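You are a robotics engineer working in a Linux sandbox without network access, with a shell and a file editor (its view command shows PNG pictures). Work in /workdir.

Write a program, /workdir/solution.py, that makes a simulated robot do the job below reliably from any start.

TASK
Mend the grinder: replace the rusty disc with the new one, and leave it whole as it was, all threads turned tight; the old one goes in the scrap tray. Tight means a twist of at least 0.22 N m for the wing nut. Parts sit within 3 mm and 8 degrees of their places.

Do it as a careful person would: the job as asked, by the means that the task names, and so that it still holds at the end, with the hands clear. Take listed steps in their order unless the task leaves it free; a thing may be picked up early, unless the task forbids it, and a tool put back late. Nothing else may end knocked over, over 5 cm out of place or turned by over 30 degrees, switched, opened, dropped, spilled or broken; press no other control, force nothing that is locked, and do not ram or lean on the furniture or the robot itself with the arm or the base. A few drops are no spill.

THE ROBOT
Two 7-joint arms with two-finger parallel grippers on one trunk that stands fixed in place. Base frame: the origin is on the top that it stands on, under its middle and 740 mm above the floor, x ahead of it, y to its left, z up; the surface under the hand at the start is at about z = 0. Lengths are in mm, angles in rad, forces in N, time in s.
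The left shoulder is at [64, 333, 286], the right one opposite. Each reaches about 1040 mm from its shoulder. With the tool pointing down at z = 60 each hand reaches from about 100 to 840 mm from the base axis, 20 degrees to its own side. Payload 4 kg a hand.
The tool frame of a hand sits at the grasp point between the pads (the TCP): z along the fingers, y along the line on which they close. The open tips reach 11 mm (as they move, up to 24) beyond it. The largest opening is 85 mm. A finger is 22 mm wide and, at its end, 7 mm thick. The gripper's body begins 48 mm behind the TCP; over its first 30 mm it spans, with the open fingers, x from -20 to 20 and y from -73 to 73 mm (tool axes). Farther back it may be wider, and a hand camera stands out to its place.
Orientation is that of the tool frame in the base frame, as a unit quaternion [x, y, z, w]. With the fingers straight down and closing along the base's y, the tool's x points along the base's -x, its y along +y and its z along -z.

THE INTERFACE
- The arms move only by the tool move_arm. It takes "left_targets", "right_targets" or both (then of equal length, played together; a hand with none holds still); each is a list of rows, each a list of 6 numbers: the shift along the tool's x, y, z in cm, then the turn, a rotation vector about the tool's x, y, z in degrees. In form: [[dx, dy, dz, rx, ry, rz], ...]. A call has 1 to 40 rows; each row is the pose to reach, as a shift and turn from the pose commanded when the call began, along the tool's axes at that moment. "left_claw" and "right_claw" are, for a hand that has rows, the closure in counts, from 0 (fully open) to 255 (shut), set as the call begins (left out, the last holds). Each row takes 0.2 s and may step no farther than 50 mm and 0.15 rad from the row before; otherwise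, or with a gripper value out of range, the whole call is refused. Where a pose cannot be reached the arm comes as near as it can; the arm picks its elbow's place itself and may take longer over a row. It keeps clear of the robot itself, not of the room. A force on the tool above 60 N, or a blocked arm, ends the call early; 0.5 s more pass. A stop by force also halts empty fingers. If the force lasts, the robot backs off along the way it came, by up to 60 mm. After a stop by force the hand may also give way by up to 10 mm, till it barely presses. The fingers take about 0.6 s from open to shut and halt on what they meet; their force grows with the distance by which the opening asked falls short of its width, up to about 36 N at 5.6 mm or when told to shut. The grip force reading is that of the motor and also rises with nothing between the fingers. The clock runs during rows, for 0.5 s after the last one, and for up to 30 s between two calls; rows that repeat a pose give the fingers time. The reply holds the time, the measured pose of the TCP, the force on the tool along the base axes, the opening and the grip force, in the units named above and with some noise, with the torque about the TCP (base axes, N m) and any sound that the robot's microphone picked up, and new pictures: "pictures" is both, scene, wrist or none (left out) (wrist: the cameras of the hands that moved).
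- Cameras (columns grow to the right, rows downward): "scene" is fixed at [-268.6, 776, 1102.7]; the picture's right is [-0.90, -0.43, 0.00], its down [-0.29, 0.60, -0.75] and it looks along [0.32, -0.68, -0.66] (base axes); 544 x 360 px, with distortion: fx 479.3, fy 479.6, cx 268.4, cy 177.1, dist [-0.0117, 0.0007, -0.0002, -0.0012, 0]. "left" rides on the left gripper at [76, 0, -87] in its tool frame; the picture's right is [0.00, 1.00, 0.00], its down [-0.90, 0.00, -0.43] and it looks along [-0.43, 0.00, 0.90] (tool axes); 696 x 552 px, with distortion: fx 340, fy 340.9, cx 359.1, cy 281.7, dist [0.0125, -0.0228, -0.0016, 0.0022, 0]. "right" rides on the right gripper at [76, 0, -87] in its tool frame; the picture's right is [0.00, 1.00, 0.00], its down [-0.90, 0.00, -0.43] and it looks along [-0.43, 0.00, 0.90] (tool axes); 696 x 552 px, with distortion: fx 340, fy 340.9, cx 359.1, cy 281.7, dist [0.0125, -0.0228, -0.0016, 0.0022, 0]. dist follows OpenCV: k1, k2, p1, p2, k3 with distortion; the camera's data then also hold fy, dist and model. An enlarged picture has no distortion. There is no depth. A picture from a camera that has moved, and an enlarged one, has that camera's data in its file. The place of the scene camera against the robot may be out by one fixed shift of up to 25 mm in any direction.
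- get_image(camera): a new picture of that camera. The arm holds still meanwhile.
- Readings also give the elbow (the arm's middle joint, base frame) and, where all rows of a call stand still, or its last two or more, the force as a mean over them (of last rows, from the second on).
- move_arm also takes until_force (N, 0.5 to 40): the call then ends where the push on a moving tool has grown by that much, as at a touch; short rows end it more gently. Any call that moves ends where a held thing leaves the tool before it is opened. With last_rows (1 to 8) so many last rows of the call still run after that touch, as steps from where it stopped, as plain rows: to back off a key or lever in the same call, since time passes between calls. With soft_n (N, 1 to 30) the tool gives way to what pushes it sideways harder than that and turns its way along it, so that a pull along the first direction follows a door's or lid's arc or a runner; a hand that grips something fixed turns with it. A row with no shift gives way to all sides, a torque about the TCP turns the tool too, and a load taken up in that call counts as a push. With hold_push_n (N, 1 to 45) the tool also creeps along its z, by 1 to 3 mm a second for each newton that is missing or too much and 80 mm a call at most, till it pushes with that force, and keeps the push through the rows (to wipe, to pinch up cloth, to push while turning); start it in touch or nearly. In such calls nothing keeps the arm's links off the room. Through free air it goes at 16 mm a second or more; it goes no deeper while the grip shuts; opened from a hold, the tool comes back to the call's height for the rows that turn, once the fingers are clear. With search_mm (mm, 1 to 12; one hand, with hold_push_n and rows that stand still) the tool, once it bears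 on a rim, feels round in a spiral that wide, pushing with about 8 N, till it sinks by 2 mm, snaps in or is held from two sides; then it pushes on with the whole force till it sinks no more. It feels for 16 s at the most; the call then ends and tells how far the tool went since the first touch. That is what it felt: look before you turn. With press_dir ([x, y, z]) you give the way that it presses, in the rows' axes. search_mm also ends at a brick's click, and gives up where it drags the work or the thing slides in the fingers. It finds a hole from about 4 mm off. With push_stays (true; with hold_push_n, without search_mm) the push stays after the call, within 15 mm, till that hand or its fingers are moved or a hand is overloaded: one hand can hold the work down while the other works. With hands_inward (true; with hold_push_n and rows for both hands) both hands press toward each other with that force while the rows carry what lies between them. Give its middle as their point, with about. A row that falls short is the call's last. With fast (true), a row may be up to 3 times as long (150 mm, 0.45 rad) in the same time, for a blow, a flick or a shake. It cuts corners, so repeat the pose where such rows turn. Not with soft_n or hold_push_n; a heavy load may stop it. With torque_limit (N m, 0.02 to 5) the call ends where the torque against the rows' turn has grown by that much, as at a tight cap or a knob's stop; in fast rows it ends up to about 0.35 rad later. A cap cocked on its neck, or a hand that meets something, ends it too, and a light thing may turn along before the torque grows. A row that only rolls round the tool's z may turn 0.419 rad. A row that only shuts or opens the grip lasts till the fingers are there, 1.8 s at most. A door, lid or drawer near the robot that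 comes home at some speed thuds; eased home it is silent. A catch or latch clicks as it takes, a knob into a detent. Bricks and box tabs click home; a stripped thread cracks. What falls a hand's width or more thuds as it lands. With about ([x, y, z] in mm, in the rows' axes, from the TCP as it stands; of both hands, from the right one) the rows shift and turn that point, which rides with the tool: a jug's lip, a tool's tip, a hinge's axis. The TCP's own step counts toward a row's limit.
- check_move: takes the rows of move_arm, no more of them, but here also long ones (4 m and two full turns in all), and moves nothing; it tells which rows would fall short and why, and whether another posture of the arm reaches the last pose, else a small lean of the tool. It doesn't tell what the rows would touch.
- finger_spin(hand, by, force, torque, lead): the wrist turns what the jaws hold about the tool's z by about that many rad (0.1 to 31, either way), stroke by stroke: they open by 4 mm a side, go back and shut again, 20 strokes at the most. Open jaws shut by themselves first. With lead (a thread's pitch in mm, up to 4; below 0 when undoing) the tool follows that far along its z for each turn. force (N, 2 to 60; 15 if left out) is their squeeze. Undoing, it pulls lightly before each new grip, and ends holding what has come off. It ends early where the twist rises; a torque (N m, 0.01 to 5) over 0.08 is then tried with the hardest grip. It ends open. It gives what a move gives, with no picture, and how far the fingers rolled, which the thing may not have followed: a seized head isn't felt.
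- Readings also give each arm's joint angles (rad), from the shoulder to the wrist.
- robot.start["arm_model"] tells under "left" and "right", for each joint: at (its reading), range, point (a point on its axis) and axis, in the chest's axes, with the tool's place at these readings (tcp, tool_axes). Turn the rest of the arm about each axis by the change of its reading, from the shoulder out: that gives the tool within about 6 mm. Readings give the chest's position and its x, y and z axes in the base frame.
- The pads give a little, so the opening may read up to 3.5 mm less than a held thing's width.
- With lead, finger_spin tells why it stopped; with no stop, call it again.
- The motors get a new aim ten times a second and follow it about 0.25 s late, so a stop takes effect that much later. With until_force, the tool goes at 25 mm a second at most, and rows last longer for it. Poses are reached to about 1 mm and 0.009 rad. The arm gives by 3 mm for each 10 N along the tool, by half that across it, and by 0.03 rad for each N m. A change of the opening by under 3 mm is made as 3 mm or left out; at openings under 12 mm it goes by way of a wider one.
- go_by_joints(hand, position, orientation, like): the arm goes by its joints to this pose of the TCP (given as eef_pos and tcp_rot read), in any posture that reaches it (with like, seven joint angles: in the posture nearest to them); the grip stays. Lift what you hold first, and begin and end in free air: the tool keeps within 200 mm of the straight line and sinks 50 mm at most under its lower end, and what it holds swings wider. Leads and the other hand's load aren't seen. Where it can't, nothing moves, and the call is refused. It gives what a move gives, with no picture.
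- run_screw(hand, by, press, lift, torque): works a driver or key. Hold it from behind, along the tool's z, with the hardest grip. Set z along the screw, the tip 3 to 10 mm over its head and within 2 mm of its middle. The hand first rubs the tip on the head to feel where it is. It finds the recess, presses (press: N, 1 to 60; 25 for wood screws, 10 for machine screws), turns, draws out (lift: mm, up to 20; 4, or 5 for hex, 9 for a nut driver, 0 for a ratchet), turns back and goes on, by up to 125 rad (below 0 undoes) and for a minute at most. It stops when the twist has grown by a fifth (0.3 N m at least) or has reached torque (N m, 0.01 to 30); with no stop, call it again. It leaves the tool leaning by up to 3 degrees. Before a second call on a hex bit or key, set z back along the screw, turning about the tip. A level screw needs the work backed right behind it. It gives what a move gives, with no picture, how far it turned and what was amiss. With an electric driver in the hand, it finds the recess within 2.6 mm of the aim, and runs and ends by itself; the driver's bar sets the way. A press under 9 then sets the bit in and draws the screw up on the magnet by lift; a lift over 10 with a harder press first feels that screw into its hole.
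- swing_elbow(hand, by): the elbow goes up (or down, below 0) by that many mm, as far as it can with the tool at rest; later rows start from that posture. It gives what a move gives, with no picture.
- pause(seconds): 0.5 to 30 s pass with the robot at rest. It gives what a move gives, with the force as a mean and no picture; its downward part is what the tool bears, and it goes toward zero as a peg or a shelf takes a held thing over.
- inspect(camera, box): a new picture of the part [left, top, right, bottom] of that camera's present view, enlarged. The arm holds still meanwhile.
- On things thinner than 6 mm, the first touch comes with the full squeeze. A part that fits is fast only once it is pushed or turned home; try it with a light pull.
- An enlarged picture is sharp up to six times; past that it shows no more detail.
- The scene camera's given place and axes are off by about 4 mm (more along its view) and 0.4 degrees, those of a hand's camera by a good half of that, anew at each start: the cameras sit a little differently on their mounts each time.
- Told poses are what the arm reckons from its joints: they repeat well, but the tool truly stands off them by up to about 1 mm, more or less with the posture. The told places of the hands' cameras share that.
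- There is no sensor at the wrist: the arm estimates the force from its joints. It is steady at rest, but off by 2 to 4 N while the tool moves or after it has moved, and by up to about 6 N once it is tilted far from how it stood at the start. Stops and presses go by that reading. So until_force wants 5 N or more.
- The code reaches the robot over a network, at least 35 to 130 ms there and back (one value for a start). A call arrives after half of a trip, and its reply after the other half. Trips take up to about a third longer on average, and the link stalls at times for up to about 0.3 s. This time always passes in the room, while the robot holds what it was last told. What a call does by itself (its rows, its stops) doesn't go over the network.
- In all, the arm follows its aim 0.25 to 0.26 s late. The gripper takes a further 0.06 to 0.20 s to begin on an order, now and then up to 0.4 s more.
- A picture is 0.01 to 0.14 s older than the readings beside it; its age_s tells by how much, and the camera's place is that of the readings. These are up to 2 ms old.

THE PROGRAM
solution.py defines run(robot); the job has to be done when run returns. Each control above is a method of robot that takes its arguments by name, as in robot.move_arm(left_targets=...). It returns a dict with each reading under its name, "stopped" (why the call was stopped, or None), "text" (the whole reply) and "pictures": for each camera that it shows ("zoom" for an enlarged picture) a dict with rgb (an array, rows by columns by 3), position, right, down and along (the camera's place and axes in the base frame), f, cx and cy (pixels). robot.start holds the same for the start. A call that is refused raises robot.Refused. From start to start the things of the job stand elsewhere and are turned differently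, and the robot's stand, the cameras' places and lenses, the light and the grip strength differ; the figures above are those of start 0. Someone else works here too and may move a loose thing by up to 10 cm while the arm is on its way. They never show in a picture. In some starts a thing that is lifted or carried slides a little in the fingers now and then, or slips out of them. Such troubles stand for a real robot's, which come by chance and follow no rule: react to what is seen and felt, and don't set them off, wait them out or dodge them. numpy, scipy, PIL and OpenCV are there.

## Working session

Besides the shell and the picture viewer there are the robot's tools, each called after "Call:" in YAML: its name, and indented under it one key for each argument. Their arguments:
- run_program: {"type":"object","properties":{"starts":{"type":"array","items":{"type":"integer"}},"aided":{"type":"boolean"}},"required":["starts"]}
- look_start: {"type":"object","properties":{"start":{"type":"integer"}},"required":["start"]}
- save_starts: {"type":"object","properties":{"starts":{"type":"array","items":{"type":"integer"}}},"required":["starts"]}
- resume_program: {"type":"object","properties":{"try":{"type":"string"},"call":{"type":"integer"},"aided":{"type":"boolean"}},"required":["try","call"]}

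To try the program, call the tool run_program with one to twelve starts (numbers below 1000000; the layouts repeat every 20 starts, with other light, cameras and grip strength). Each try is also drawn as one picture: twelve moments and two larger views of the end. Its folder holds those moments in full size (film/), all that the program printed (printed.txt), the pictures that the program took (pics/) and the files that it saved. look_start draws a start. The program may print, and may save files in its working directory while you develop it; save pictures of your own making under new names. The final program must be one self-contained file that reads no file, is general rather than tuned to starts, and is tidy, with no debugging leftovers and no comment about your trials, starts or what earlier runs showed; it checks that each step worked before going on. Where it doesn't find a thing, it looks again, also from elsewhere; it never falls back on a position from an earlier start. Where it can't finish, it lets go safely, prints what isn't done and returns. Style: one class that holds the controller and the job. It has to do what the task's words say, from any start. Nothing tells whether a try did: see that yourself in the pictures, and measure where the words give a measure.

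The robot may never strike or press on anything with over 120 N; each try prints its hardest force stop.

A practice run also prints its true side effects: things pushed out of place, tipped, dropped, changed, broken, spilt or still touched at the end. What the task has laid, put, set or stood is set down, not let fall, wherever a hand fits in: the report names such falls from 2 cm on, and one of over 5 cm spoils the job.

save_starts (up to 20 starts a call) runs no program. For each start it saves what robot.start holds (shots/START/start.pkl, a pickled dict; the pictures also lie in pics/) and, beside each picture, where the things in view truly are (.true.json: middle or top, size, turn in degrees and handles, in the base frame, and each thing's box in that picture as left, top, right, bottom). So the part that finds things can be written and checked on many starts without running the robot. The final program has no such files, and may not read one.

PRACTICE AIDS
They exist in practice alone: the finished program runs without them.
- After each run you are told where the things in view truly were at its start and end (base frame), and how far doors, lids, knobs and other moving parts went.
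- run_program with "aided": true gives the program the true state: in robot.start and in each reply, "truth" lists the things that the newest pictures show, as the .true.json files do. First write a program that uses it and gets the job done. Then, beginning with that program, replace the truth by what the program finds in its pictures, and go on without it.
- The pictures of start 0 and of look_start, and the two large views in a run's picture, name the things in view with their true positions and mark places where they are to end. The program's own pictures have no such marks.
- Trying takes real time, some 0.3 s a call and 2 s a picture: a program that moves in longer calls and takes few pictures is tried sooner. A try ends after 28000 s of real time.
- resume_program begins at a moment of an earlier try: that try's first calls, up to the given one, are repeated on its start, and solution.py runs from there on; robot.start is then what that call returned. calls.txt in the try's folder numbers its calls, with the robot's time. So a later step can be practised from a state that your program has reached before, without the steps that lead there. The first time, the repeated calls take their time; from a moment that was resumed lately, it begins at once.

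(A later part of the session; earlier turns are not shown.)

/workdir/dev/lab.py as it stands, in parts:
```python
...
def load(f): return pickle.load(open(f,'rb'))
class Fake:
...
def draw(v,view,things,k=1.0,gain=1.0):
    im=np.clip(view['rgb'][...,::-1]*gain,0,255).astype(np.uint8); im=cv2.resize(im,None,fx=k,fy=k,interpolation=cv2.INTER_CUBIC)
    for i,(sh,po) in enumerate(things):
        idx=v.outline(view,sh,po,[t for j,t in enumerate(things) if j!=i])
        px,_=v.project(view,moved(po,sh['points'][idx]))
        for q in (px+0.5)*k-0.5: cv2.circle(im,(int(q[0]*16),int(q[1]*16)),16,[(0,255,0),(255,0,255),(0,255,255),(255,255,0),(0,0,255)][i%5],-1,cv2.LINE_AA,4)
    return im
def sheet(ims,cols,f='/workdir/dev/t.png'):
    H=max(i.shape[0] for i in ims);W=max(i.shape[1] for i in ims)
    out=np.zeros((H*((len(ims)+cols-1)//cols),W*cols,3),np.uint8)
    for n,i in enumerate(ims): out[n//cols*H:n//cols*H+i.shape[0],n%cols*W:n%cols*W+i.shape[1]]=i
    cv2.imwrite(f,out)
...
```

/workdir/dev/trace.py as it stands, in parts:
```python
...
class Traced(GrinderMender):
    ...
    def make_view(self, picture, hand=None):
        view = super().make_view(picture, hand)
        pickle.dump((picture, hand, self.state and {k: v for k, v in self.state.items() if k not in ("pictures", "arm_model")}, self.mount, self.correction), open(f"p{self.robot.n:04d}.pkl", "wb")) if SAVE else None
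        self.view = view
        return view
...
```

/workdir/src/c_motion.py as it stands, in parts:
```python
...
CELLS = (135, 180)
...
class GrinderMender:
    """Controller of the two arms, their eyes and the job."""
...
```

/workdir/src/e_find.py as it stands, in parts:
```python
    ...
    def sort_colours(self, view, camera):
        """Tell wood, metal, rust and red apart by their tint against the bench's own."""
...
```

```bash
cd /workdir; n=$(grep -n "^mount_part.*bridge" runs/011_start1/log.txt | head -1 | cut -d: -f1); sed -n "$n,$((n+22))p" runs/011_start1/log.txt | grep -v truth | cut -c1-220; echo; grep -B12 -m1 "new disc is not" runs/011_start1/log.txt | grep -v truth | cut -c1-220; for s in 1 10 8 3; do echo "== $s"; grep -h "support" runs/011_start$s/log.txt | awk '{printf "%s ", $3}' | cut -c1-420; echo; grep -c " check " runs/011_start$s/log.txt; done
```

```text
mount_part t472.1 #249 bridge
take t472.1 #249 bridge (260.0 -199.7 129.8 | r0.0 p0.0 y90.0)
approach t472.1 #249 bridge (260.0 -199.7 129.8 | r0.0 p0.0 y90.0)
   #252 t476.5 r 16 {'right_claw': 0} (436.5 141.7 138.5 | r-0.1 p-0.1 y-108.7) F[-1.7, 0.0, -0.8] Tz0.02 o85.1 j7 0.19 el[298, -117, 560] 
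sight t476.5 #252 bridge
      #253 spot bridge 0.00 None
search t476.5 #253 bridge
      #254 spot bridge 0.73 (457.9 124.2 0.1 | r-0.0 p0.0 y71.1)
   #256 t480.8 r 13  (464.4 -221.5 420.8 | r-0.1 p0.0 y-153.7) F[-0.5, 1.3, -0.6] Tz0.07 o85.1 j7 0.17 el[168, -317, 692] 
   #258 t483.6 l 10 {'left_claw': 0} (460.7 120.8 418.3 | r-0.2 p0.4 y-87.7) F[-0.9, 1.2, -1.7] Tz0.24 o85.1 j7 -1.85 el[163, 201, 673] 
      #259 spot bridge 0.22 (288.5 -251.6 -0.0 | r0.0 p-0.0 y31.8)
   #261 t488.3 l 16 {'left_claw': 0} (460.3 120.3 418.0 | r-0.3 p-0.1 y152.2) F[-1.1, -0.1, -0.3] Tz0.17 o85.1 j7 0.10 el[174, 241, 681] 
      #262 spot bridge 0.21 (165.6 -215.5 -0.0 | r0.0 p-0.1 y33.4)
   #264 t492.9 l 16 {'left_claw': 0} (460.3 120.6 418.4 | r0.4 p-0.1 y32.0) F[0.1, -0.1, -0.8] Tz0.11 o85.1 j7 2.10 el[189, 270, 682] 
      #265 spot bridge 0.17 (550.8 341.3 -0.0 | r0.0 p-0.0 y147.1)
   #267 t496.0 l 8 {'left_claw': 0} (319.2 291.0 418.9 | r-0.0 p-0.1 y51.4) F[0.8, -0.8, -1.4] Tz0.02 o85.1 j7 2.08 el[11, 350, 703] 
      #268 spot bridge 0.18 (532.1 367.9 -0.0 | r-0.0 p-0.0 y102.7)
   #270 t500.5 l 16 {'left_claw': 0} (320.0 290.3 418.9 | r0.0 p-0.3 y171.4) F[1.4, 1.5, -0.3] Tz0.08 o85.1 j7 0.02 el[12, 339, 704] 
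      #271 spot bridge 0.73 (440.3 140.7 -0.4 | r-0.3 p0.0 y71.3)
   #273 t504.9 l 16 {'left_claw': 0} (319.9 290.0 418.6 | r0.2 p-0.0 y-68.5) F[-0.1, -0.5, 0.4] Tz0.12 o85.1 j7 -2.05 el[9, 330, 703] 
      #274 spot bridge 0.74 (439.1 141.0 -0.2 | r-0.0 p-0.0 y71.1)
approach t504.9 #274 bridge (260.0 -199.7 129.8 | r0.0 p0.0 y90.0)

mount_part t424.9 #200 new disc
take t424.9 #200 new disc (260.1 -199.7 99.5 | r0.0 p0.0 y90.1)
approach t424.9 #200 new disc (260.1 -199.7 99.5 | r0.0 p0.0 y90.1)
   #203 t430.0 r 20 {'right_claw': 0} (295.9 -437.3 125.2 | r-0.4 p0.1 y145.2) F[-0.3, 1.8, -1.4] Tz-0.05 o85.1 j7 0.01 el[148, -345, 697] 
sight t430.0 #203 new disc
      #204 spot new disc 0.82 (299.0 -436.2 -1.2 | r-0.1 p-0.3 y-5.5)
      #205 support 0.92 at (299.0 -436.5 0.5 | r-0.2 p-0.2 y-5.1)
   #206 t431.8 r 3 {'right_claw': 90} (296.1 -436.8 71.6 | r0.1 p0.0 y145.3) F[0.0, 0.8, -0.2] Tz0.26 o55.2 j7 0.14 el[213, -367, 676] 
   #207 t432.6 r 1  (298.4 -436.9 72.0 | r-0.0 p0.1 y145.3) F[-0.4, 0.8, -0.6] Tz0.16 o55.2 j7 0.14 el[213, -367, 676] 
   #208 t433.4 r 1  (299.3 -436.6 72.0 | r-0.0 p0.1 y145.3) F[-0.3, 0.8, -0.7] Tz0.13 o55.2 j7 0.14 el[214, -367, 676] 
      #209 support 0.03 at (297.7 -433.5 0.6 | r-0.2 p-0.2 y-5.2)
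!! take: the new disc is not where it was
== 1
0.82 0.92 0.83 0.92 0.96 0.97 0.97 0.89 0.98 0.92 0.96 0.97 0.86 0.92 0.90 0.92 0.85 0.92 0.87 0.59 0.90 0.92 0.03 0.89 0.93 0.91 0.91 0.88 0.91 0.92 0.85 0.90 0.28 0.24 0.39 0.39 0.35 0.32 0.41 0.42 

12
== 10
0.84 0.94 0.97 0.90 0.78 0.96 0.83 0.91 0.82 0.90 0.80 0.96 0.86 0.92 0.90 0.91 0.85 0.92 0.89 0.65 0.89 0.95 0.93 0.91 0.90 0.91 0.91 0.79 0.90 0.90 0.90 0.90 0.72 0.92 0.91 0.78 0.88 0.95 0.96 0.96 0.78 0.95 0.96 0.71 0.95 0.95 0.96 0.97 0.90 0.97 0.96 0.80 0.94 

0
== 8
0.98 0.87 0.98 0.89 0.77 0.94 0.82 0.90 0.83 0.89 0.93 0.94 0.85 0.89 0.88 0.92 0.85 0.91 0.89 0.65 0.88 0.88 0.90 0.89 0.88 0.91 0.91 0.79 0.87 

9
== 3
0.85 0.93 0.84 0.92 0.96 0.96 0.98 0.94 0.98 0.93 0.97 0.97 0.86 0.92 0.90 0.90 0.85 0.92 0.90 0.64 0.90 0.86 0.89 0.88 0.86 0.89 0.90 0.73 0.85 

23
```

View /workdir/runs/011_start10/film.png

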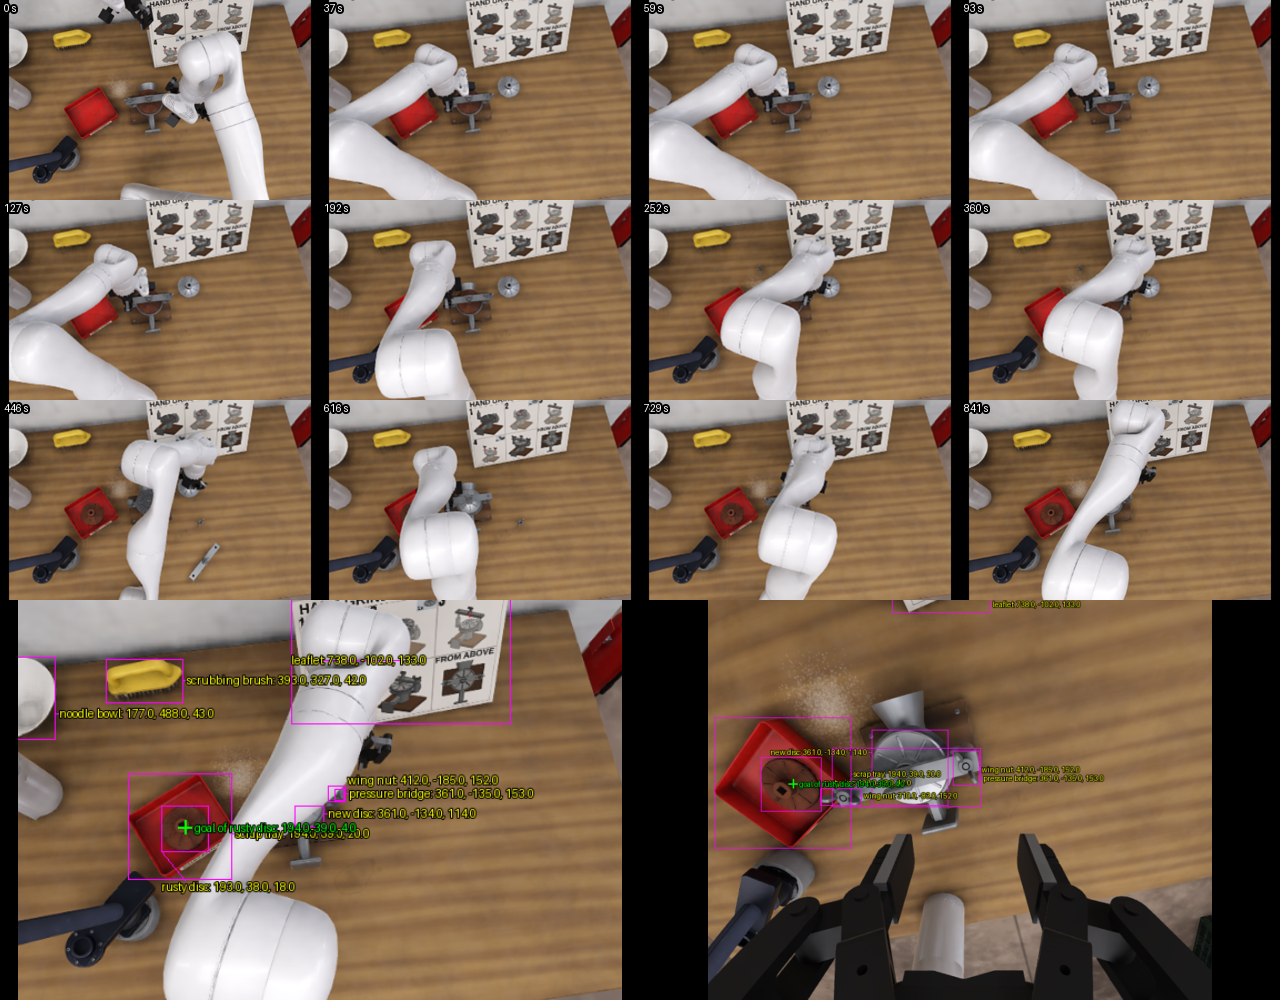

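```bash
cd /workdir/dev && cat >> lab.py <<'E'
def replay(run,n,start=None):
    """mender + view for saved picture n of a run"""
    picture,hand,state,mount,corr=load(f'/workdir/runs/{run}/p{n:04d}.pkl')
    m=GrinderMender(Fake(load('/workdir/shots/0/start.pkl')))
    m.state=state; m.mount=mount; m.correction=corr; m.hand=hand
    m.margins=np.full(CELLS,200.)
    v=m.make_view(picture,hand)
    return m,v
def classes(v):
    c=v['colours']; out=np.zeros(v['rgb'].shape,np.uint8)
    for k,col in (('wood',(60,140,60)),('metal',(220,220,220)),('rust',(0,160,255)),('red',(0,0,255))): out[c[k]]=col
    out[~v['clear']]//=3
    return out
E
cat > r1.py <<'E'
from lab import *
ims=[]
for run,n in (('011_start1',253),('011_start1',259),('011_start1',209)):
    m,v=replay(run,n); m.sort_colours(v,m.hand); print(m.wood)
    ims+=[cv2.resize(draw(m,v,[]),(520,412)),cv2.resize(classes(v),(520,412))]
sheet(ims[0::2]+ims[1::2],3)
E
python3 r1.py; grep -A1 "#205 \|#21[0-9] support" ../runs/011_start1/log.txt | grep truth | cut -c1-120
```

```text
{'right': (np.int64(247936), array([0.25, 0.38, 4.63], dtype=float32))}
{'left': (np.int64(181696), array([0.28, 0.4 , 4.68], dtype=float32))}
{'right': (np.int64(318226), array([0.23, 0.36, 4.73], dtype=float32))}
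      truth new disc [299.0, -436.0, 14.0] y-5.0 t0 [0.0, 28.0]; pressure bridge [439.0, 142.0, 23.0] y-109.0 t0 [0.0, 4
      truth new disc [345.0, -348.0, 14.0] y-5.0 t0 [0.0, 28.0]; pressure bridge [439.0, 142.0, 23.0] y-109.0 t0 [0.0, 4
```

View /workdir/dev/t.png

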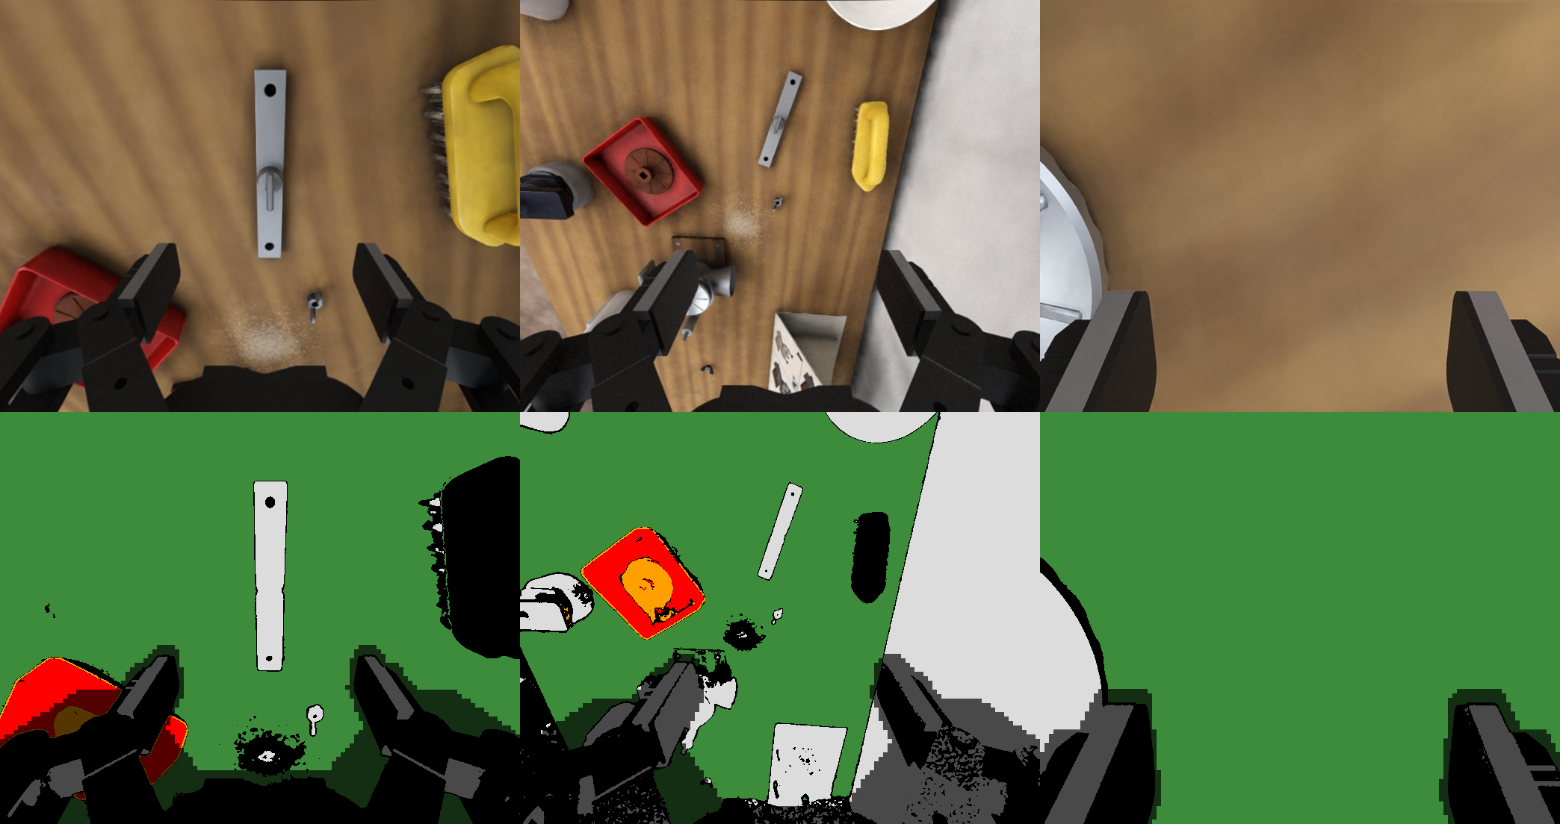

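```bash
cd /workdir && f=runs/011_start10/log.txt; n=$(grep -n "^bring_over_seat" $f | head -1 | cut -d: -f1); sed -n "$n,\$p" $f | grep -v "truth\|^sight\|^approach\|^release" | sed 's/ j7 .*\]//; s/stopped in row/STOP/; s/(right hand)//; s/right_//' | cut -c1-165 | awk '/^take/{skip=1} /^bring_over|^fasten|^mount/{skip=0} !skip' | sed -n '1,86p'
```

```text
bring_over_seat t448.1 #221  
   #223 t451.4 r 13  (306.5 -126.2 207.0 | r-0.0 p0.1 y171.9) F[-0.4, 0.9, -3.8] Tz0.14 o29.6 
      #224 support 0.90 at (360.9 -133.5 -0.3 | r-0.0 p-0.0 y134.9)
      #225 support 0.91 at (0.1 0.0 -41.9 | r0.4 p-0.1 y144.0)
      held at (306.4 -126.2 165.1 | r0.5 p-0.2 y-44.1)
   #226 t452.7 r 2  (361.2 -133.2 206.6 | r0.4 p-0.3 y171.1) F[-0.6, -1.1, -5.5] Tz0.0 o29.6 
   #227 t453.7 r 2  (360.8 -133.1 168.0 | r0.4 p-0.2 y171.2) F[-0.5, -0.3, -4.0] Tz0.12 o29.6 
      #228 support 0.91 at (0.1 0.0 -41.9 | r0.4 p-0.2 y144.3)
      held at (360.5 -133.3 126.1 | r-0.0 p-0.2 y-44.5)
   #229 t454.6 r 1  (361.2 -133.0 168.8 | r0.4 p-0.1 y170.6) F[-0.7, 0.0, -4.0] Tz0.08 o29.6 
slide_on t454.6 #229  
   #230 t458.0 r 12 {'until_force': 12} (361.7 -133.3 141.6 | r0.0 p-0.2 y170.6) F[0.3, -0.3, -1.4] Tz0.14 o29.6 STOP 12 : the force on the tool changed by as much a
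   #231 t459.0 r 1 {'claw': 90} (361.2 -132.5 141.9 | r0.0 p-0.2 y170.5) F[0.0, -0.3, 0.9] Tz0.12 o55.1 
   #232 t460.6 r 5  (361.4 -132.9 227.3 | r-0.1 p-0.2 y170.6) F[1.3, 0.4, -1.6] Tz0.09 o55.1 
confirm_seated t460.6 #232 new disc
      #233 support 0.79 at (360.8 -133.8 -0.7 | r-0.0 p0.1 y134.9)
      #233 support 0.90 at (361.9 -133.6 100.2 | r-0.8 p1.5 y135.0)
mount_part t460.6 #233 bridge
bring_over_seat t477.0 #250  
   #252 t481.7 r 20  (380.9 -111.5 222.6 | r-0.2 p0.4 y-45.1) F[-0.1, -0.5, -2.2] Tz0.09 o7.6 
      #253 support 0.72 at (361.2 -133.8 -1.9 | r-0.0 p-0.1 y135.2)
      #254 support 0.92 at (0.6 -0.2 -55.0 | r0.5 p0.1 y179.9)
      held at (380.7 -111.9 167.6 | r0.7 p-0.4 y134.8)
   #255 t482.9 r 1  (359.9 -133.3 221.6 | r0.3 p0.2 y-44.6) F[0.5, 0.1, -4.1] Tz0.03 o7.6 
   #256 t483.7 r 1  (360.2 -133.4 207.7 | r0.3 p0.2 y-44.6) F[-0.3, -0.7, -3.2] Tz0.04 o7.6 
   #257 t484.4 r 1  (360.3 -133.3 208.1 | r0.3 p0.2 y-44.6) F[-0.3, -0.7, -3.1] Tz0.03 o7.6 
   #258 t485.2 r 1  (360.3 -133.3 208.0 | r0.3 p0.2 y-44.6) F[-0.1, -0.5, -3.1] Tz0.03 o7.6 
   #259 t486.1 r 1  (360.9 -134.0 209.1 | r0.3 p0.2 y-44.6) F[-0.2, -0.3, -3.6] Tz0.08 o7.6 
      #260 support 0.91 at (0.7 -0.3 -55.0 | r0.5 p0.1 y179.9)
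      held at (361.2 -134.3 154.1 | r0.3 p-0.2 y135.3)
   #261 t487.0 r 1  (360.1 -133.2 208.8 | r0.3 p0.2 y-44.6) F[-0.3, -0.7, -3.3] Tz0.1 o7.6 
   #262 t487.8 r 1  (360.0 -133.0 207.2 | r0.3 p0.2 y-44.6) F[-0.1, -0.7, -2.9] Tz0.11 o7.6 
   #263 t488.6 r 1  (360.9 -134.2 208.0 | r0.3 p0.2 y-44.6) F[0.0, -0.5, -3.6] Tz0.13 o7.6 
   #264 t489.4 r 1  (360.8 -134.1 207.9 | r0.3 p0.2 y-44.6) F[-0.1, -0.5, -3.8] Tz0.14 o7.6 
slide_on t489.4 #264  
   #265 t492.7 r 12 {'until_force': 12} (360.8 -134.0 184.0 | r0.2 p0.3 y-44.6) F[0.0, -1.4, -1.8] Tz0.22 o7.6 STOP 12 : the force on the tool changed by as much as 
   #266 t493.9 r 1 {'claw': 90} (361.2 -133.8 184.3 | r0.3 p0.2 y-44.6) F[0.9, -0.7, 0.2] Tz0.03 o55.1 
   #267 t495.5 r 5  (360.0 -133.8 269.0 | r0.3 p0.2 y-44.6) F[0.3, 0.1, -1.6] Tz0.05 o54.7 
confirm_seated t495.5 #267 bridge
      #268 support 0.78 at (361.5 -134.1 -1.1 | r-0.1 p-0.0 y135.3)
      #268 support 0.88 at (361.5 -134.3 129.0 | r-0.1 p0.1 y135.3)
fasten t495.5 #268 first wing nut
start_nut t495.5 #268 first wing nut
bring_over_seat t512.2 #286  
   #288 t515.5 r 13  (323.4 -97.5 191.0 | r0.4 p-0.2 y-45.3) F[0.4, -1.0, 0.5] Tz0.12 o16.7 
      #289 support 0.78 at (361.3 -133.8 -0.7 | r-0.1 p-0.1 y135.2)
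      #290 support 0.95 at (0.2 0.1 -28.3 | r0.3 p-0.5 y-0.2)
      held at (323.9 -97.5 162.7 | r0.8 p-0.7 y-45.5)
   #291 t516.7 r 1  (309.9 -82.8 193.1 | r-0.0 p0.1 y-45.0) F[1.1, -0.4, -0.8] Tz0.05 o16.7 
   #292 t517.5 r 1  (310.1 -82.6 181.9 | r-0.1 p0.3 y-45.2) F[-0.4, 0.1, 0.9] Tz0.14 o16.7 
   #293 t518.3 r 1  (310.2 -82.6 182.4 | r-0.1 p0.2 y-45.2) F[-0.2, 0.1, 0.9] Tz0.14 o16.7 
      #294 support 0.96 at (0.2 0.1 -28.3 | r0.4 p-0.5 y-0.0)
      held at (310.3 -82.6 154.1 | r0.3 p-0.3 y-45.2)
   #295 t519.2 r 1  (310.2 -82.6 182.3 | r-0.1 p0.2 y-45.0) F[-0.3, 0.0, 1.0] Tz0.14 o16.7 
   #296 t520.0 r 1  (310.2 -82.6 182.3 | r-0.1 p0.2 y-45.2) F[-0.4, 0.3, 0.9] Tz0.14 o16.7 
   #297 t520.8 r 1  (309.3 -83.1 182.3 | r0.0 p0.3 y-45.1) F[-0.1, 0.4, 0.3] Tz0.17 o16.7 
   #298 t521.6 r 1  (310.2 -84.0 183.3 | r-0.1 p0.2 y-45.2) F[-0.2, 0.7, -0.6] Tz0.09 o16.7 
slide_on t521.6 #298  
   #299 t523.1 r 6 {'until_force': 6} (310.2 -83.1 176.8 | r-0.1 p0.2 y-45.0) F[-0.1, -0.3, 1.2] Tz0.0 o16.7 STOP 5 : the force on the tool changed by as much as was
   #300 t528.3 r 23 {'torque_limit': 0.6} (309.7 -82.4 176.1 | r-0.1 p0.2 y134.4) F[-1.3, 2.0, 0.2] Tz0.0 o16.7 
   #301 t529.3 r 2  (309.7 -82.4 176.1 | r0.0 p0.3 y134.4) F[0.1, 3.0, -7.3] Tz0.0 o16.7 
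   #302 t530.1 r 1  (309.7 -82.4 176.1 | r0.0 p0.3 y134.4) F[-1.2, 1.8, 0.3] Tz0.0 o16.7 
   #303 t535.5 r 23 {'claw': 90} (310.5 -83.8 173.9 | r0.0 p-0.1 y-45.4) F[0.3, -0.1, -0.2] Tz0.18 o54.7 
   #304 t536.7 r 1 {'claw': 255} (310.2 -83.0 174.1 | r0.1 p-0.1 y-45.4) F[1.5, 0.3, -0.1] Tz0.12 o16.7 
   #305 t541.2 r 19 {'torque_limit': 0.5} (309.8 -82.5 173.4 | r0.1 p0.0 y134.2) F[-1.7, 0.9, -1.1] Tz0.3 o16.7 
   #306 t546.9 r 23 {'claw': 90} (310.2 -83.5 173.1 | r-0.4 p-0.3 y-45.4) F[0.3, -1.0, -1.9] Tz-0.1 o55.1 
   #307 t548.1 r 1 {'claw': 255} (310.4 -83.3 173.0 | r-0.0 p-0.3 y-45.4) F[0.9, -0.3, -2.0] Tz0.04 o16.7 
   #308 t552.3 r 18 {'torque_limit': 0.5} (309.5 -82.1 172.6 | r-0.2 p0.1 y134.2) F[-2.5, 5.0, 0.6] Tz0.06 o16.7 
   #309 t558.3 r 23 {'claw': 90} (310.4 -83.6 172.8 | r-0.5 p-0.1 y-45.5) F[0.9, 0.9, 0.0] Tz0.13 o55.1 
   #310 t559.5 r 1 {'claw': 255} (310.7 -83.5 172.4 | r0.0 p-0.1 y-45.6) F[0.9, 0.3, -0.2] Tz0.13 o16.7 
   #311 t563.7 r 18 {'torque_limit': 0.5} (309.3 -82.2 172.1 | r-0.0 p-0.3 y134.2) F[-2.8, 2.3, 0.1] Tz0.0 o16.7 
   #312 t570.0 r 23 {'claw': 90} (310.6 -83.4 172.0 | r-0.2 p0.1 y-45.5) F[-0.3, -0.6, -1.2] Tz0.01 o55.1 
   #313 t571.6 r 1 {'claw': 255} (310.7 -83.5 172.1 | r-0.1 p-0.0 y-45.5) F[-0.2, 0.0, -0.4] Tz0.03 o16.7 
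   #314 t575.8 r 18 {'torque_limit': 0.5} (309.3 -82.2 171.6 | r-0.1 p-0.2 y134.4) F[-2.4, 2.8, -0.4] Tz0.02 o16.7 
   #315 t581.9 r 23 {'claw': 90} (309.9 -83.5 171.5 | r-0.2 p-0.2 y-45.5) F[0.7, 0.4, -0.3] Tz0.03 o55.1 
   #316 t583.1 r 1 {'claw': 255} (310.5 -83.2 171.6 | r-0.1 p-0.2 y-45.5) F[1.3, 0.8, -0.4] Tz-0.02 o16.7 
   #317 t587.3 r 18 {'torque_limit': 0.5} (309.5 -82.1 171.0 | r0.2 p-0.1 y134.0) F[-3.3, 3.6, -0.1] Tz0.15 o16.7 
   #318 t593.1 r 23 {'claw': 90} (310.7 -83.6 170.7 | r-0.2 p-0.2 y-45.6) F[0.9, 0.9, -0.1] Tz0.15 o55.1 
   #319 t594.5 r 1 {'claw': 255} (310.9 -83.5 170.9 | r-0.2 p-0.2 y-45.6) F[1.2, 1.1, 0.0] Tz0.11 o16.7 
   #320 t598.7 r 18 {'torque_limit': 0.5} (309.3 -82.0 170.3 | r-0.0 p-0.3 y134.2) F[-2.0, 1.9, -0.1] Tz0.02 o16.7 
   #321 t604.7 r 23 {'claw': 90} (310.5 -83.9 170.3 | r-0.1 p-0.3 y-45.5) F[-0.2, -0.8, 0.3] Tz0.08 o55.1 
   #322 t606.1 r 1 {'claw': 255} (310.8 -83.7 170.3 | r-0.0 p-0.3 y-45.8) F[0.9, -0.1, 0.2] Tz0.09 o16.7 
   #323 t610.3 r 18 {'torque_limit': 0.5} (309.1 -81.9 170.0 | r-0.0 p-0.3 y134.4) F[-3.3, 3.3, -0.5] Tz0.03 o16.7 
   #324 t616.3 r 23 {'claw': 90} (310.4 -83.5 169.7 | r-0.2 p-0.2 y-45.6) F[-0.5, 0.2, -1.3] Tz0.02 o54.7 
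   #325 t617.7 r 1 {'claw': 255} (310.5 -83.3 169.9 | r-0.1 p-0.2 y-45.6) F[-0.4, 0.4, -1.1] Tz0.02 o16.7 
   #326 t621.9 r 18 {'torque_limit': 0.5} (309.4 -82.1 169.5 | r-0.1 p-0.0 y134.1) F[-2.2, 3.3, 0.5] Tz0.07 o16.7 
```

```bash
cd /workdir && f=runs/011_start10/log.txt; grep -B2 -A14 "^tighten" $f | grep -v "truth\|^sight" | sed 's/ j7 .*\]//; s/stopped in row/STOP/; s/(right hand)//; s/right_//' | cut -c1-150; grep -h " check " runs/011_start{1,8,3}/log.txt | sed 's/.*would fall short//; s/(1 is at the shoulder)//' | cut -c1-150 | sed 's/: row[ 0-9,]*(row [0-9]*//; s/short by.*//' | sort | uniq -c
```

```text
   #337 t663.4 r 1 {'claw': 255} (310.0 -83.1 167.0 | r0.0 p-0.1 y-45.4) F[1.5, 1.3, 0.1] Tz-0.05 o15.6 
   #338 t665.1 r 18 {'torque_limit': 0.5} (309.8 -83.3 166.9 | r-0.1 p-0.1 y-84.4) F[-0.1, -0.2, 0.7] Tz0.15 o16.0 STOP 5 : the torque grew by the amo
tighten t665.1 #338 
   #339 t666.1 r 2  (309.8 -83.0 166.9 | r-0.2 p-0.2 y-90.6) F[0.1, -0.2, -0.4] Tz0.34 o16.7 
   #340 t667.1 r 2  (309.8 -82.9 166.8 | r-0.2 p-0.2 y-97.2) F[1.1, 0.4, -0.1] Tz0.85 o17.1 
   #341 t668.3 r 1 {'claw': 90} (309.8 -82.9 166.8 | r-0.2 p-0.3 y-98.3) F[1.2, 0.6, -0.6] Tz0.19 o55.1 
   #342 t669.5 r 3  (309.4 -83.1 217.0 | r-0.1 p-0.1 y-98.3) F[-0.5, -0.7, -1.3] Tz0.06 o55.1 
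      #343 support 0.71 at (360.9 -134.2 -0.8 | r-0.0 p-0.1 y135.5)
      #343 support 0.95 at (309.9 -83.7 139.9 | r0.1 p0.1 y-65.6)
fasten t669.5 #343 second wing nut
start_nut t669.5 #343 second wing nut
take t669.5 #343 second wing nut (412.3 -184.7 140.2 | r0.0 p0.0 y135.5)
approach t669.5 #343 second wing nut (412.3 -184.7 140.2 | r0.0 p0.0 y135.5)
--
   #406 t830.9 r 1 {'claw': 255} (412.2 -184.8 167.5 | r-0.2 p-0.3 y-68.1) F[-0.9, 0.6, 0.6] Tz0.07 o15.6 
   #407 t833.0 r 18 {'torque_limit': 0.5} (412.5 -184.1 167.3 | r-0.2 p-0.3 y-121.3) F[0.0, 0.4, -0.7] Tz0.12 o16.0 STOP 6 : the torque grew by the am
tighten t833.0 #407 
   #408 t834.0 r 2  (412.2 -184.4 167.3 | r0.0 p-0.3 y-127.5) F[0.2, 0.3, 0.3] Tz0.66 o16.7 
   #409 t835.0 r 2  (412.2 -184.4 167.3 | r0.1 p-0.0 y-134.2) F[0.9, 1.9, -0.3] Tz0.8 o17.1 
   #410 t836.0 r 2  (412.2 -184.3 167.2 | r0.2 p-0.1 y-141.0) F[0.5, -0.1, 0.1] Tz0.65 o17.5 
   #411 t837.0 r 2  (412.4 -184.1 167.2 | r0.1 p-0.0 y-147.7) F[1.4, 0.1, -0.4] Tz1.05 o18.6 
   #412 t838.2 r 1 {'claw': 90} (412.2 -184.6 167.1 | r0.1 p-0.1 y-149.8) F[0.8, 0.6, -1.1] Tz0.01 o55.5 
   #413 t839.4 r 3  (412.0 -184.5 217.7 | r0.1 p-0.0 y-149.8) F[-0.1, 0.0, -2.5] Tz0.06 o55.5 
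      #414 support 0.80 at (361.4 -133.8 -1.0 | r-0.2 p0.1 y134.9)
      #414 support 0.94 at (411.6 -185.0 139.7 | r0.2 p0.1 y-113.9)
   #415 t841.4 r 5  (411.9 -184.8 317.9 | r0.1 p-0.0 y-149.8) F[-0.3, 0.0, -1.9] Tz0.11 o55.5 
      1 : joint 1 at its end ; 
      4 : joint 1, 7 at its end ; 
     13 : joint 4 at its end ; 
      2 : joint 4, 7 at its end ; 
     19 : joint 6, 7 at its end ; 
      1 : joint 7 at its end ; 
      1 : the arm would meet the other arm; 
      3 : the arm would meet the robot's body; 
```

```bash
cd /workdir && cat dev/build.sh && cat src/a_head.py src/b_models.py
```

```text
#!/bin/bash
# build.sh [final]
cd /workdir
cat src/*.py > solution.py
if [ "$1" != final ]; then
cat >> solution.py <<X

SAVE = ${SAVE:-False}
TRACED = "survey search sight sight_grinder sight_nut sight_in_hand take approach lay_aside set_down release bring_over_seat slide_on mount_part confirm_seated come_to_nut unscrew start_nut fasten tighten scrap let_go remove_nut remove_bridge stand_up recover find_lost".split()
X
cat dev/trace.py >> solution.py
fi
python3 -c "import ast;ast.parse(open('solution.py').read())" && wc -l solution.py
"""Mend the hand grinder: swap its rusty disc for the new one and build it up again.

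Lengths are in mm and angles in degrees. A pose is a 4 x 4 matrix in the base frame.
A part's frame lies in the middle of its foot, with z up and x along its length.
A hand's frame lies at the TCP, with z toward the wrist and x the way that its camera looks.
"""
import cv2
import numpy as np
from scipy import ndimage
from scipy.spatial import ConvexHull
from scipy.spatial.transform import Rotation


# ---------------------------------------------------------------- geometry

def pose_at(x=0.0, y=0.0, z=0.0, yaw=0.0, roll=0.0, pitch=0.0):
    pose = np.eye(4)
    pose[:3, :3] = Rotation.from_euler("xyz", [roll, pitch, yaw], degrees=True).as_matrix()
    pose[:3, 3] = x, y, z
    return pose


def moved(pose, points):
    return np.asarray(points, float) @ pose[:3, :3].T + pose[:3, 3]


def shifted(pose, x=0.0, y=0.0, z=0.0):
    return pose_at(x, y, z) @ pose


def yaw_of(pose):
    return float(np.degrees(np.arctan2(pose[1, 0], pose[0, 0])))


def tilt_of(pose):
    return float(np.degrees(np.arccos(np.clip(pose[2, 2], -1, 1))))


def wrapped(angle, period=360.0):
    return (angle + period / 2) % period - period / 2


def swung(pose, centre, angle):
    """The pose turned about the upright through this point."""
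    return pose_at(*centre[:2], yaw=angle) @ shifted(pose, -centre[0], -centre[1])


def bearing(start, end):
    return float(np.degrees(np.arctan2(end[1] - start[1], end[0] - start[0])))


def apart(one, other):
    """Level distance between two poses."""
    return float(np.linalg.norm(one[:2, 3] - other[:2, 3]))


def angle_between(one, other):
    return float(np.degrees(Rotation.from_matrix(one[:3, :3].T @ other[:3, :3]).magnitude()))


def glide(start, end, step=45.0):
    """Poses along the straight way from start to end, spaced as the arm's rows need them."""
    turn = Rotation.from_matrix(start[:3, :3].T @ end[:3, :3]).as_rotvec()
    shift = end[:3, 3] - start[:3, 3]
    count = int(max(1, np.ceil(np.linalg.norm(shift) / step), np.ceil(np.linalg.norm(turn) / 0.14)))
    poses = []
    for share in np.arange(1, count + 1) / count:
        pose = shifted(start, *shift * share)
        pose[:3, :3] = start[:3, :3] @ Rotation.from_rotvec(turn * share).as_matrix()
        poses.append(pose)
    return poses


def ring(radius, z, x=0.0, y=0.0, sides=32):
    a = np.arange(sides) * 2 * np.pi / sides
    return np.c_[x + radius * np.cos(a), y + radius * np.sin(a), np.full(sides, float(z))]


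def square(side, z):
    return np.array([[1, 1, 0], [-1, 1, 0], [-1, -1, 0], [1, -1, 0]]) * side / 2 + [0, 0, z]


def turned(profile, x=0.0, y=0.0, sides=32):
    """Corners of a body of revolution from its (radius, z) profile."""
    return np.vstack([ring(r, z, x, y, sides) for r, z in profile])


def block(xs, ys, zs):
    return np.array([[x, y, z] for x in xs for y in ys for z in zs], float)


def make_shape(bodies, loops=(), lines=(), spacing=1.5):
    """Edge model of a part: convex bodies, rims of holes on upward faces and plain lines."""
    edges, planes = [], []
    for corners in bodies:
        hull = ConvexHull(corners)
        planes.append(np.unique(np.round(hull.equations, 6), axis=0))
        normals = hull.equations[:, :3]
        for face, neighbours in enumerate(hull.neighbors):
            for k, other in enumerate(neighbours):
                if other > face and normals[face] @ normals[other] < 0.9999:
                    a, b = corners[np.delete(hull.simplices[face], k)]
                    edges.append((a, b, normals[face], normals[other],
                                  normals[face] @ normals[other] < 0.8, 1.0))
    up = np.array([0.0, 0.0, 1.0])
    for loop in loops:
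        edges += [(a, b, up, up, True, 2.0) for a, b in zip(loop, np.roll(loop, -1, axis=0))]
    edges += [(np.array(a, float), np.array(b, float), 0 * up, 0 * up, True, 1.0) for a, b in lines]
    samples = []
    for a, b, one, other, sharp, weight in edges:
        length = np.linalg.norm(b - a)
        count = max(1, round(length / spacing))
        for k in range(count):
            samples.append([*(a + (b - a) * (k + 0.5) / count), *(b - a) / length, *one, *other,
                            sharp, weight * length / count])
    samples = np.array(samples)
    return {"bodies": list(bodies), "planes": planes, "points": samples[:, :3],
            "tangents": samples[:, 3:6], "one": samples[:, 6:9], "other": samples[:, 9:12],
            "sharp": samples[:, 12] > 0, "weights": samples[:, 13]}


def union(*things):
    """One shape made of several (shape, pose) things."""
    whole = {key: [] for key in things[0][0]}
    for shape, pose in things:
        turn = pose[:3, :3].T
        whole["bodies"] += [moved(pose, body) for body in shape["bodies"]]
        whole["planes"] += [planes @ np.linalg.inv(pose) for planes in shape["planes"]]
        whole["points"].append(moved(pose, shape["points"]))
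        for key in ("tangents", "one", "other"):
            whole[key].append(shape[key] @ turn)
        for key in ("sharp", "weights"):
            whole[key].append(shape[key])
    return {key: value if key in ("bodies", "planes") else np.concatenate(value)
            for key, value in whole.items()}


# ---------------------------------------------------------------- the parts

STUD_X = 72.0
STUD_TOP = 151.0
SHAFT_TOP = 122.2
DISC_Z = 100.0
BRIDGE_Z = 130.0
NUT_Z = 141.0
PITCH = 1.25
TRAY_FLOOR = 4.0


def nut_shape():
    wing = [(6.2, 3.0), (8.5, 1.0), (18.9, 10.5), (20.9, 13.9), (20.2, 19.4), (18.2, 21.5),
            (11.0, 20.5), (6.2, 10.0)]
    wings = [np.array([[s * x, y, z] for x, z in wing for y in (-1.8, 1.8)]) for s in (1, -1)]
    return make_shape([turned([(8.4, 0), (7.9, 10.1)])] + wings, [ring(4.4, 10.1)], spacing=1.0)


def bridge_shape():
    bar = block((-86, 86), (-12, 12), (0, 11))
    boss = turned([(11.5, 11), (10, 22)])
    stem = turned([(3.9, 22), (3.9, 36)], sides=16)
    handle = np.vstack([block((-16, 16), (-1.5, 1.5), (35.7, 44.3)),
                        block((-14.3, 14.3), (-3.2, 3.2), (35.7, 44.3)),
                        block((-14.3, 14.3), (-1.5, 1.5), (34, 46))])
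    return make_shape([bar, boss, stem, handle], [ring(4.8, 11, s * STUD_X) for s in (1, -1)])


def disc_shape():
    plate = turned([(47.5, 0.5), (47.5, 7.5), (15, 13.4)], sides=64)
    return make_shape([plate, turned([(15, 13.4), (15, 28)], sides=48)], [square(12.9, 28)])


def frame_shape():
    """The grinder without its disc, bridge and nuts."""
    bodies = [turned([(48, 93), (48, DISC_Z)], sides=64), turned([(53, 93.2), (53, 93.4)], sides=64),
              np.vstack([square(11.8, DISC_Z), square(11.8, 119.2), square(8.5, SHAFT_TOP)])]
    for x in (STUD_X, -STUD_X):
        bodies.append(turned([(11, 80.5), (11, BRIDGE_Z)], x))
        bodies.append(turned([(3.9, BRIDGE_Z), (3.9, STUD_TOP - 1.4), (3, STUD_TOP)], x, sides=24))
    return make_shape(bodies)


def tray_shape():
    walls = [block((s * 82, s * 85), (-70, 70), (0, 40)) for s in (1, -1)]
    walls += [block((-80, 80), (s * 72, s * 75), (0, 40)) for s in (1, -1)]
    return make_shape(walls, spacing=4.0)


def pad_shape(inner=42.5, face=(44.0, 49.0), root=-26.5, tip=11.0, lip=(10.0, 8.9)):
    """Straight edges of the fully open finger pads, in the tool frame."""
    lines = []
    for s in (1, -1):
        lines += [((11, s * face[0], root + 1), (11, s * face[0], tip - 6)),
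                  ((11, s * face[1], root + 1), (11, s * face[1], tip - 6)),
                  ((11, s * (face[0] + 0.7), root), (11, s * (face[1] - 0.7), root)),
                  ((-11, s * inner, root + 4), (-11, s * inner, tip - 7)),
                  ((-5, s * inner, tip), (5, s * inner, tip)),
                  ((lip[0], s * (inner + 1.5), lip[1]), (lip[0], s * (face[1] - 0.7), lip[1]))]
    return make_shape([], lines=lines, spacing=0.8)


def tip_reach(opening):
    """How far the finger tips stand beyond the TCP at this opening."""
    return 24.35 - 57.15 + np.sqrt(57.15 ** 2 - (opening / 2 - 5.8) ** 2)


def finger_bodies(opening):
    """Convex hulls of the fingers and the palm in the tool frame."""
    half, tip = opening / 2, tip_reach(opening)
    bodies = [block((-38, 38), (-40, 40), (-140, -66))]
    for s in (1, -1):
        pad = block((-11.5, 11.5), (s * half, s * (half + 8)), (tip - 38, tip + 0.3))
        back = block((-8, 8), (s * (half + 7), s * (half + 14)), (tip - 38, tip - 8))
        link = np.vstack([block((-15, 15), (s * (half + 2), s * (half + 20)), (tip - 48, tip - 33)),
                          block((-20, 20), (s * 6, s * 45), (-80, -62)),
                          block((-10, 10), (s * (half + 36), s * (half * 0.3 + 64)), (tip - 75, tip - 55))])
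        bodies += [pad, back, link]
    return bodies
```

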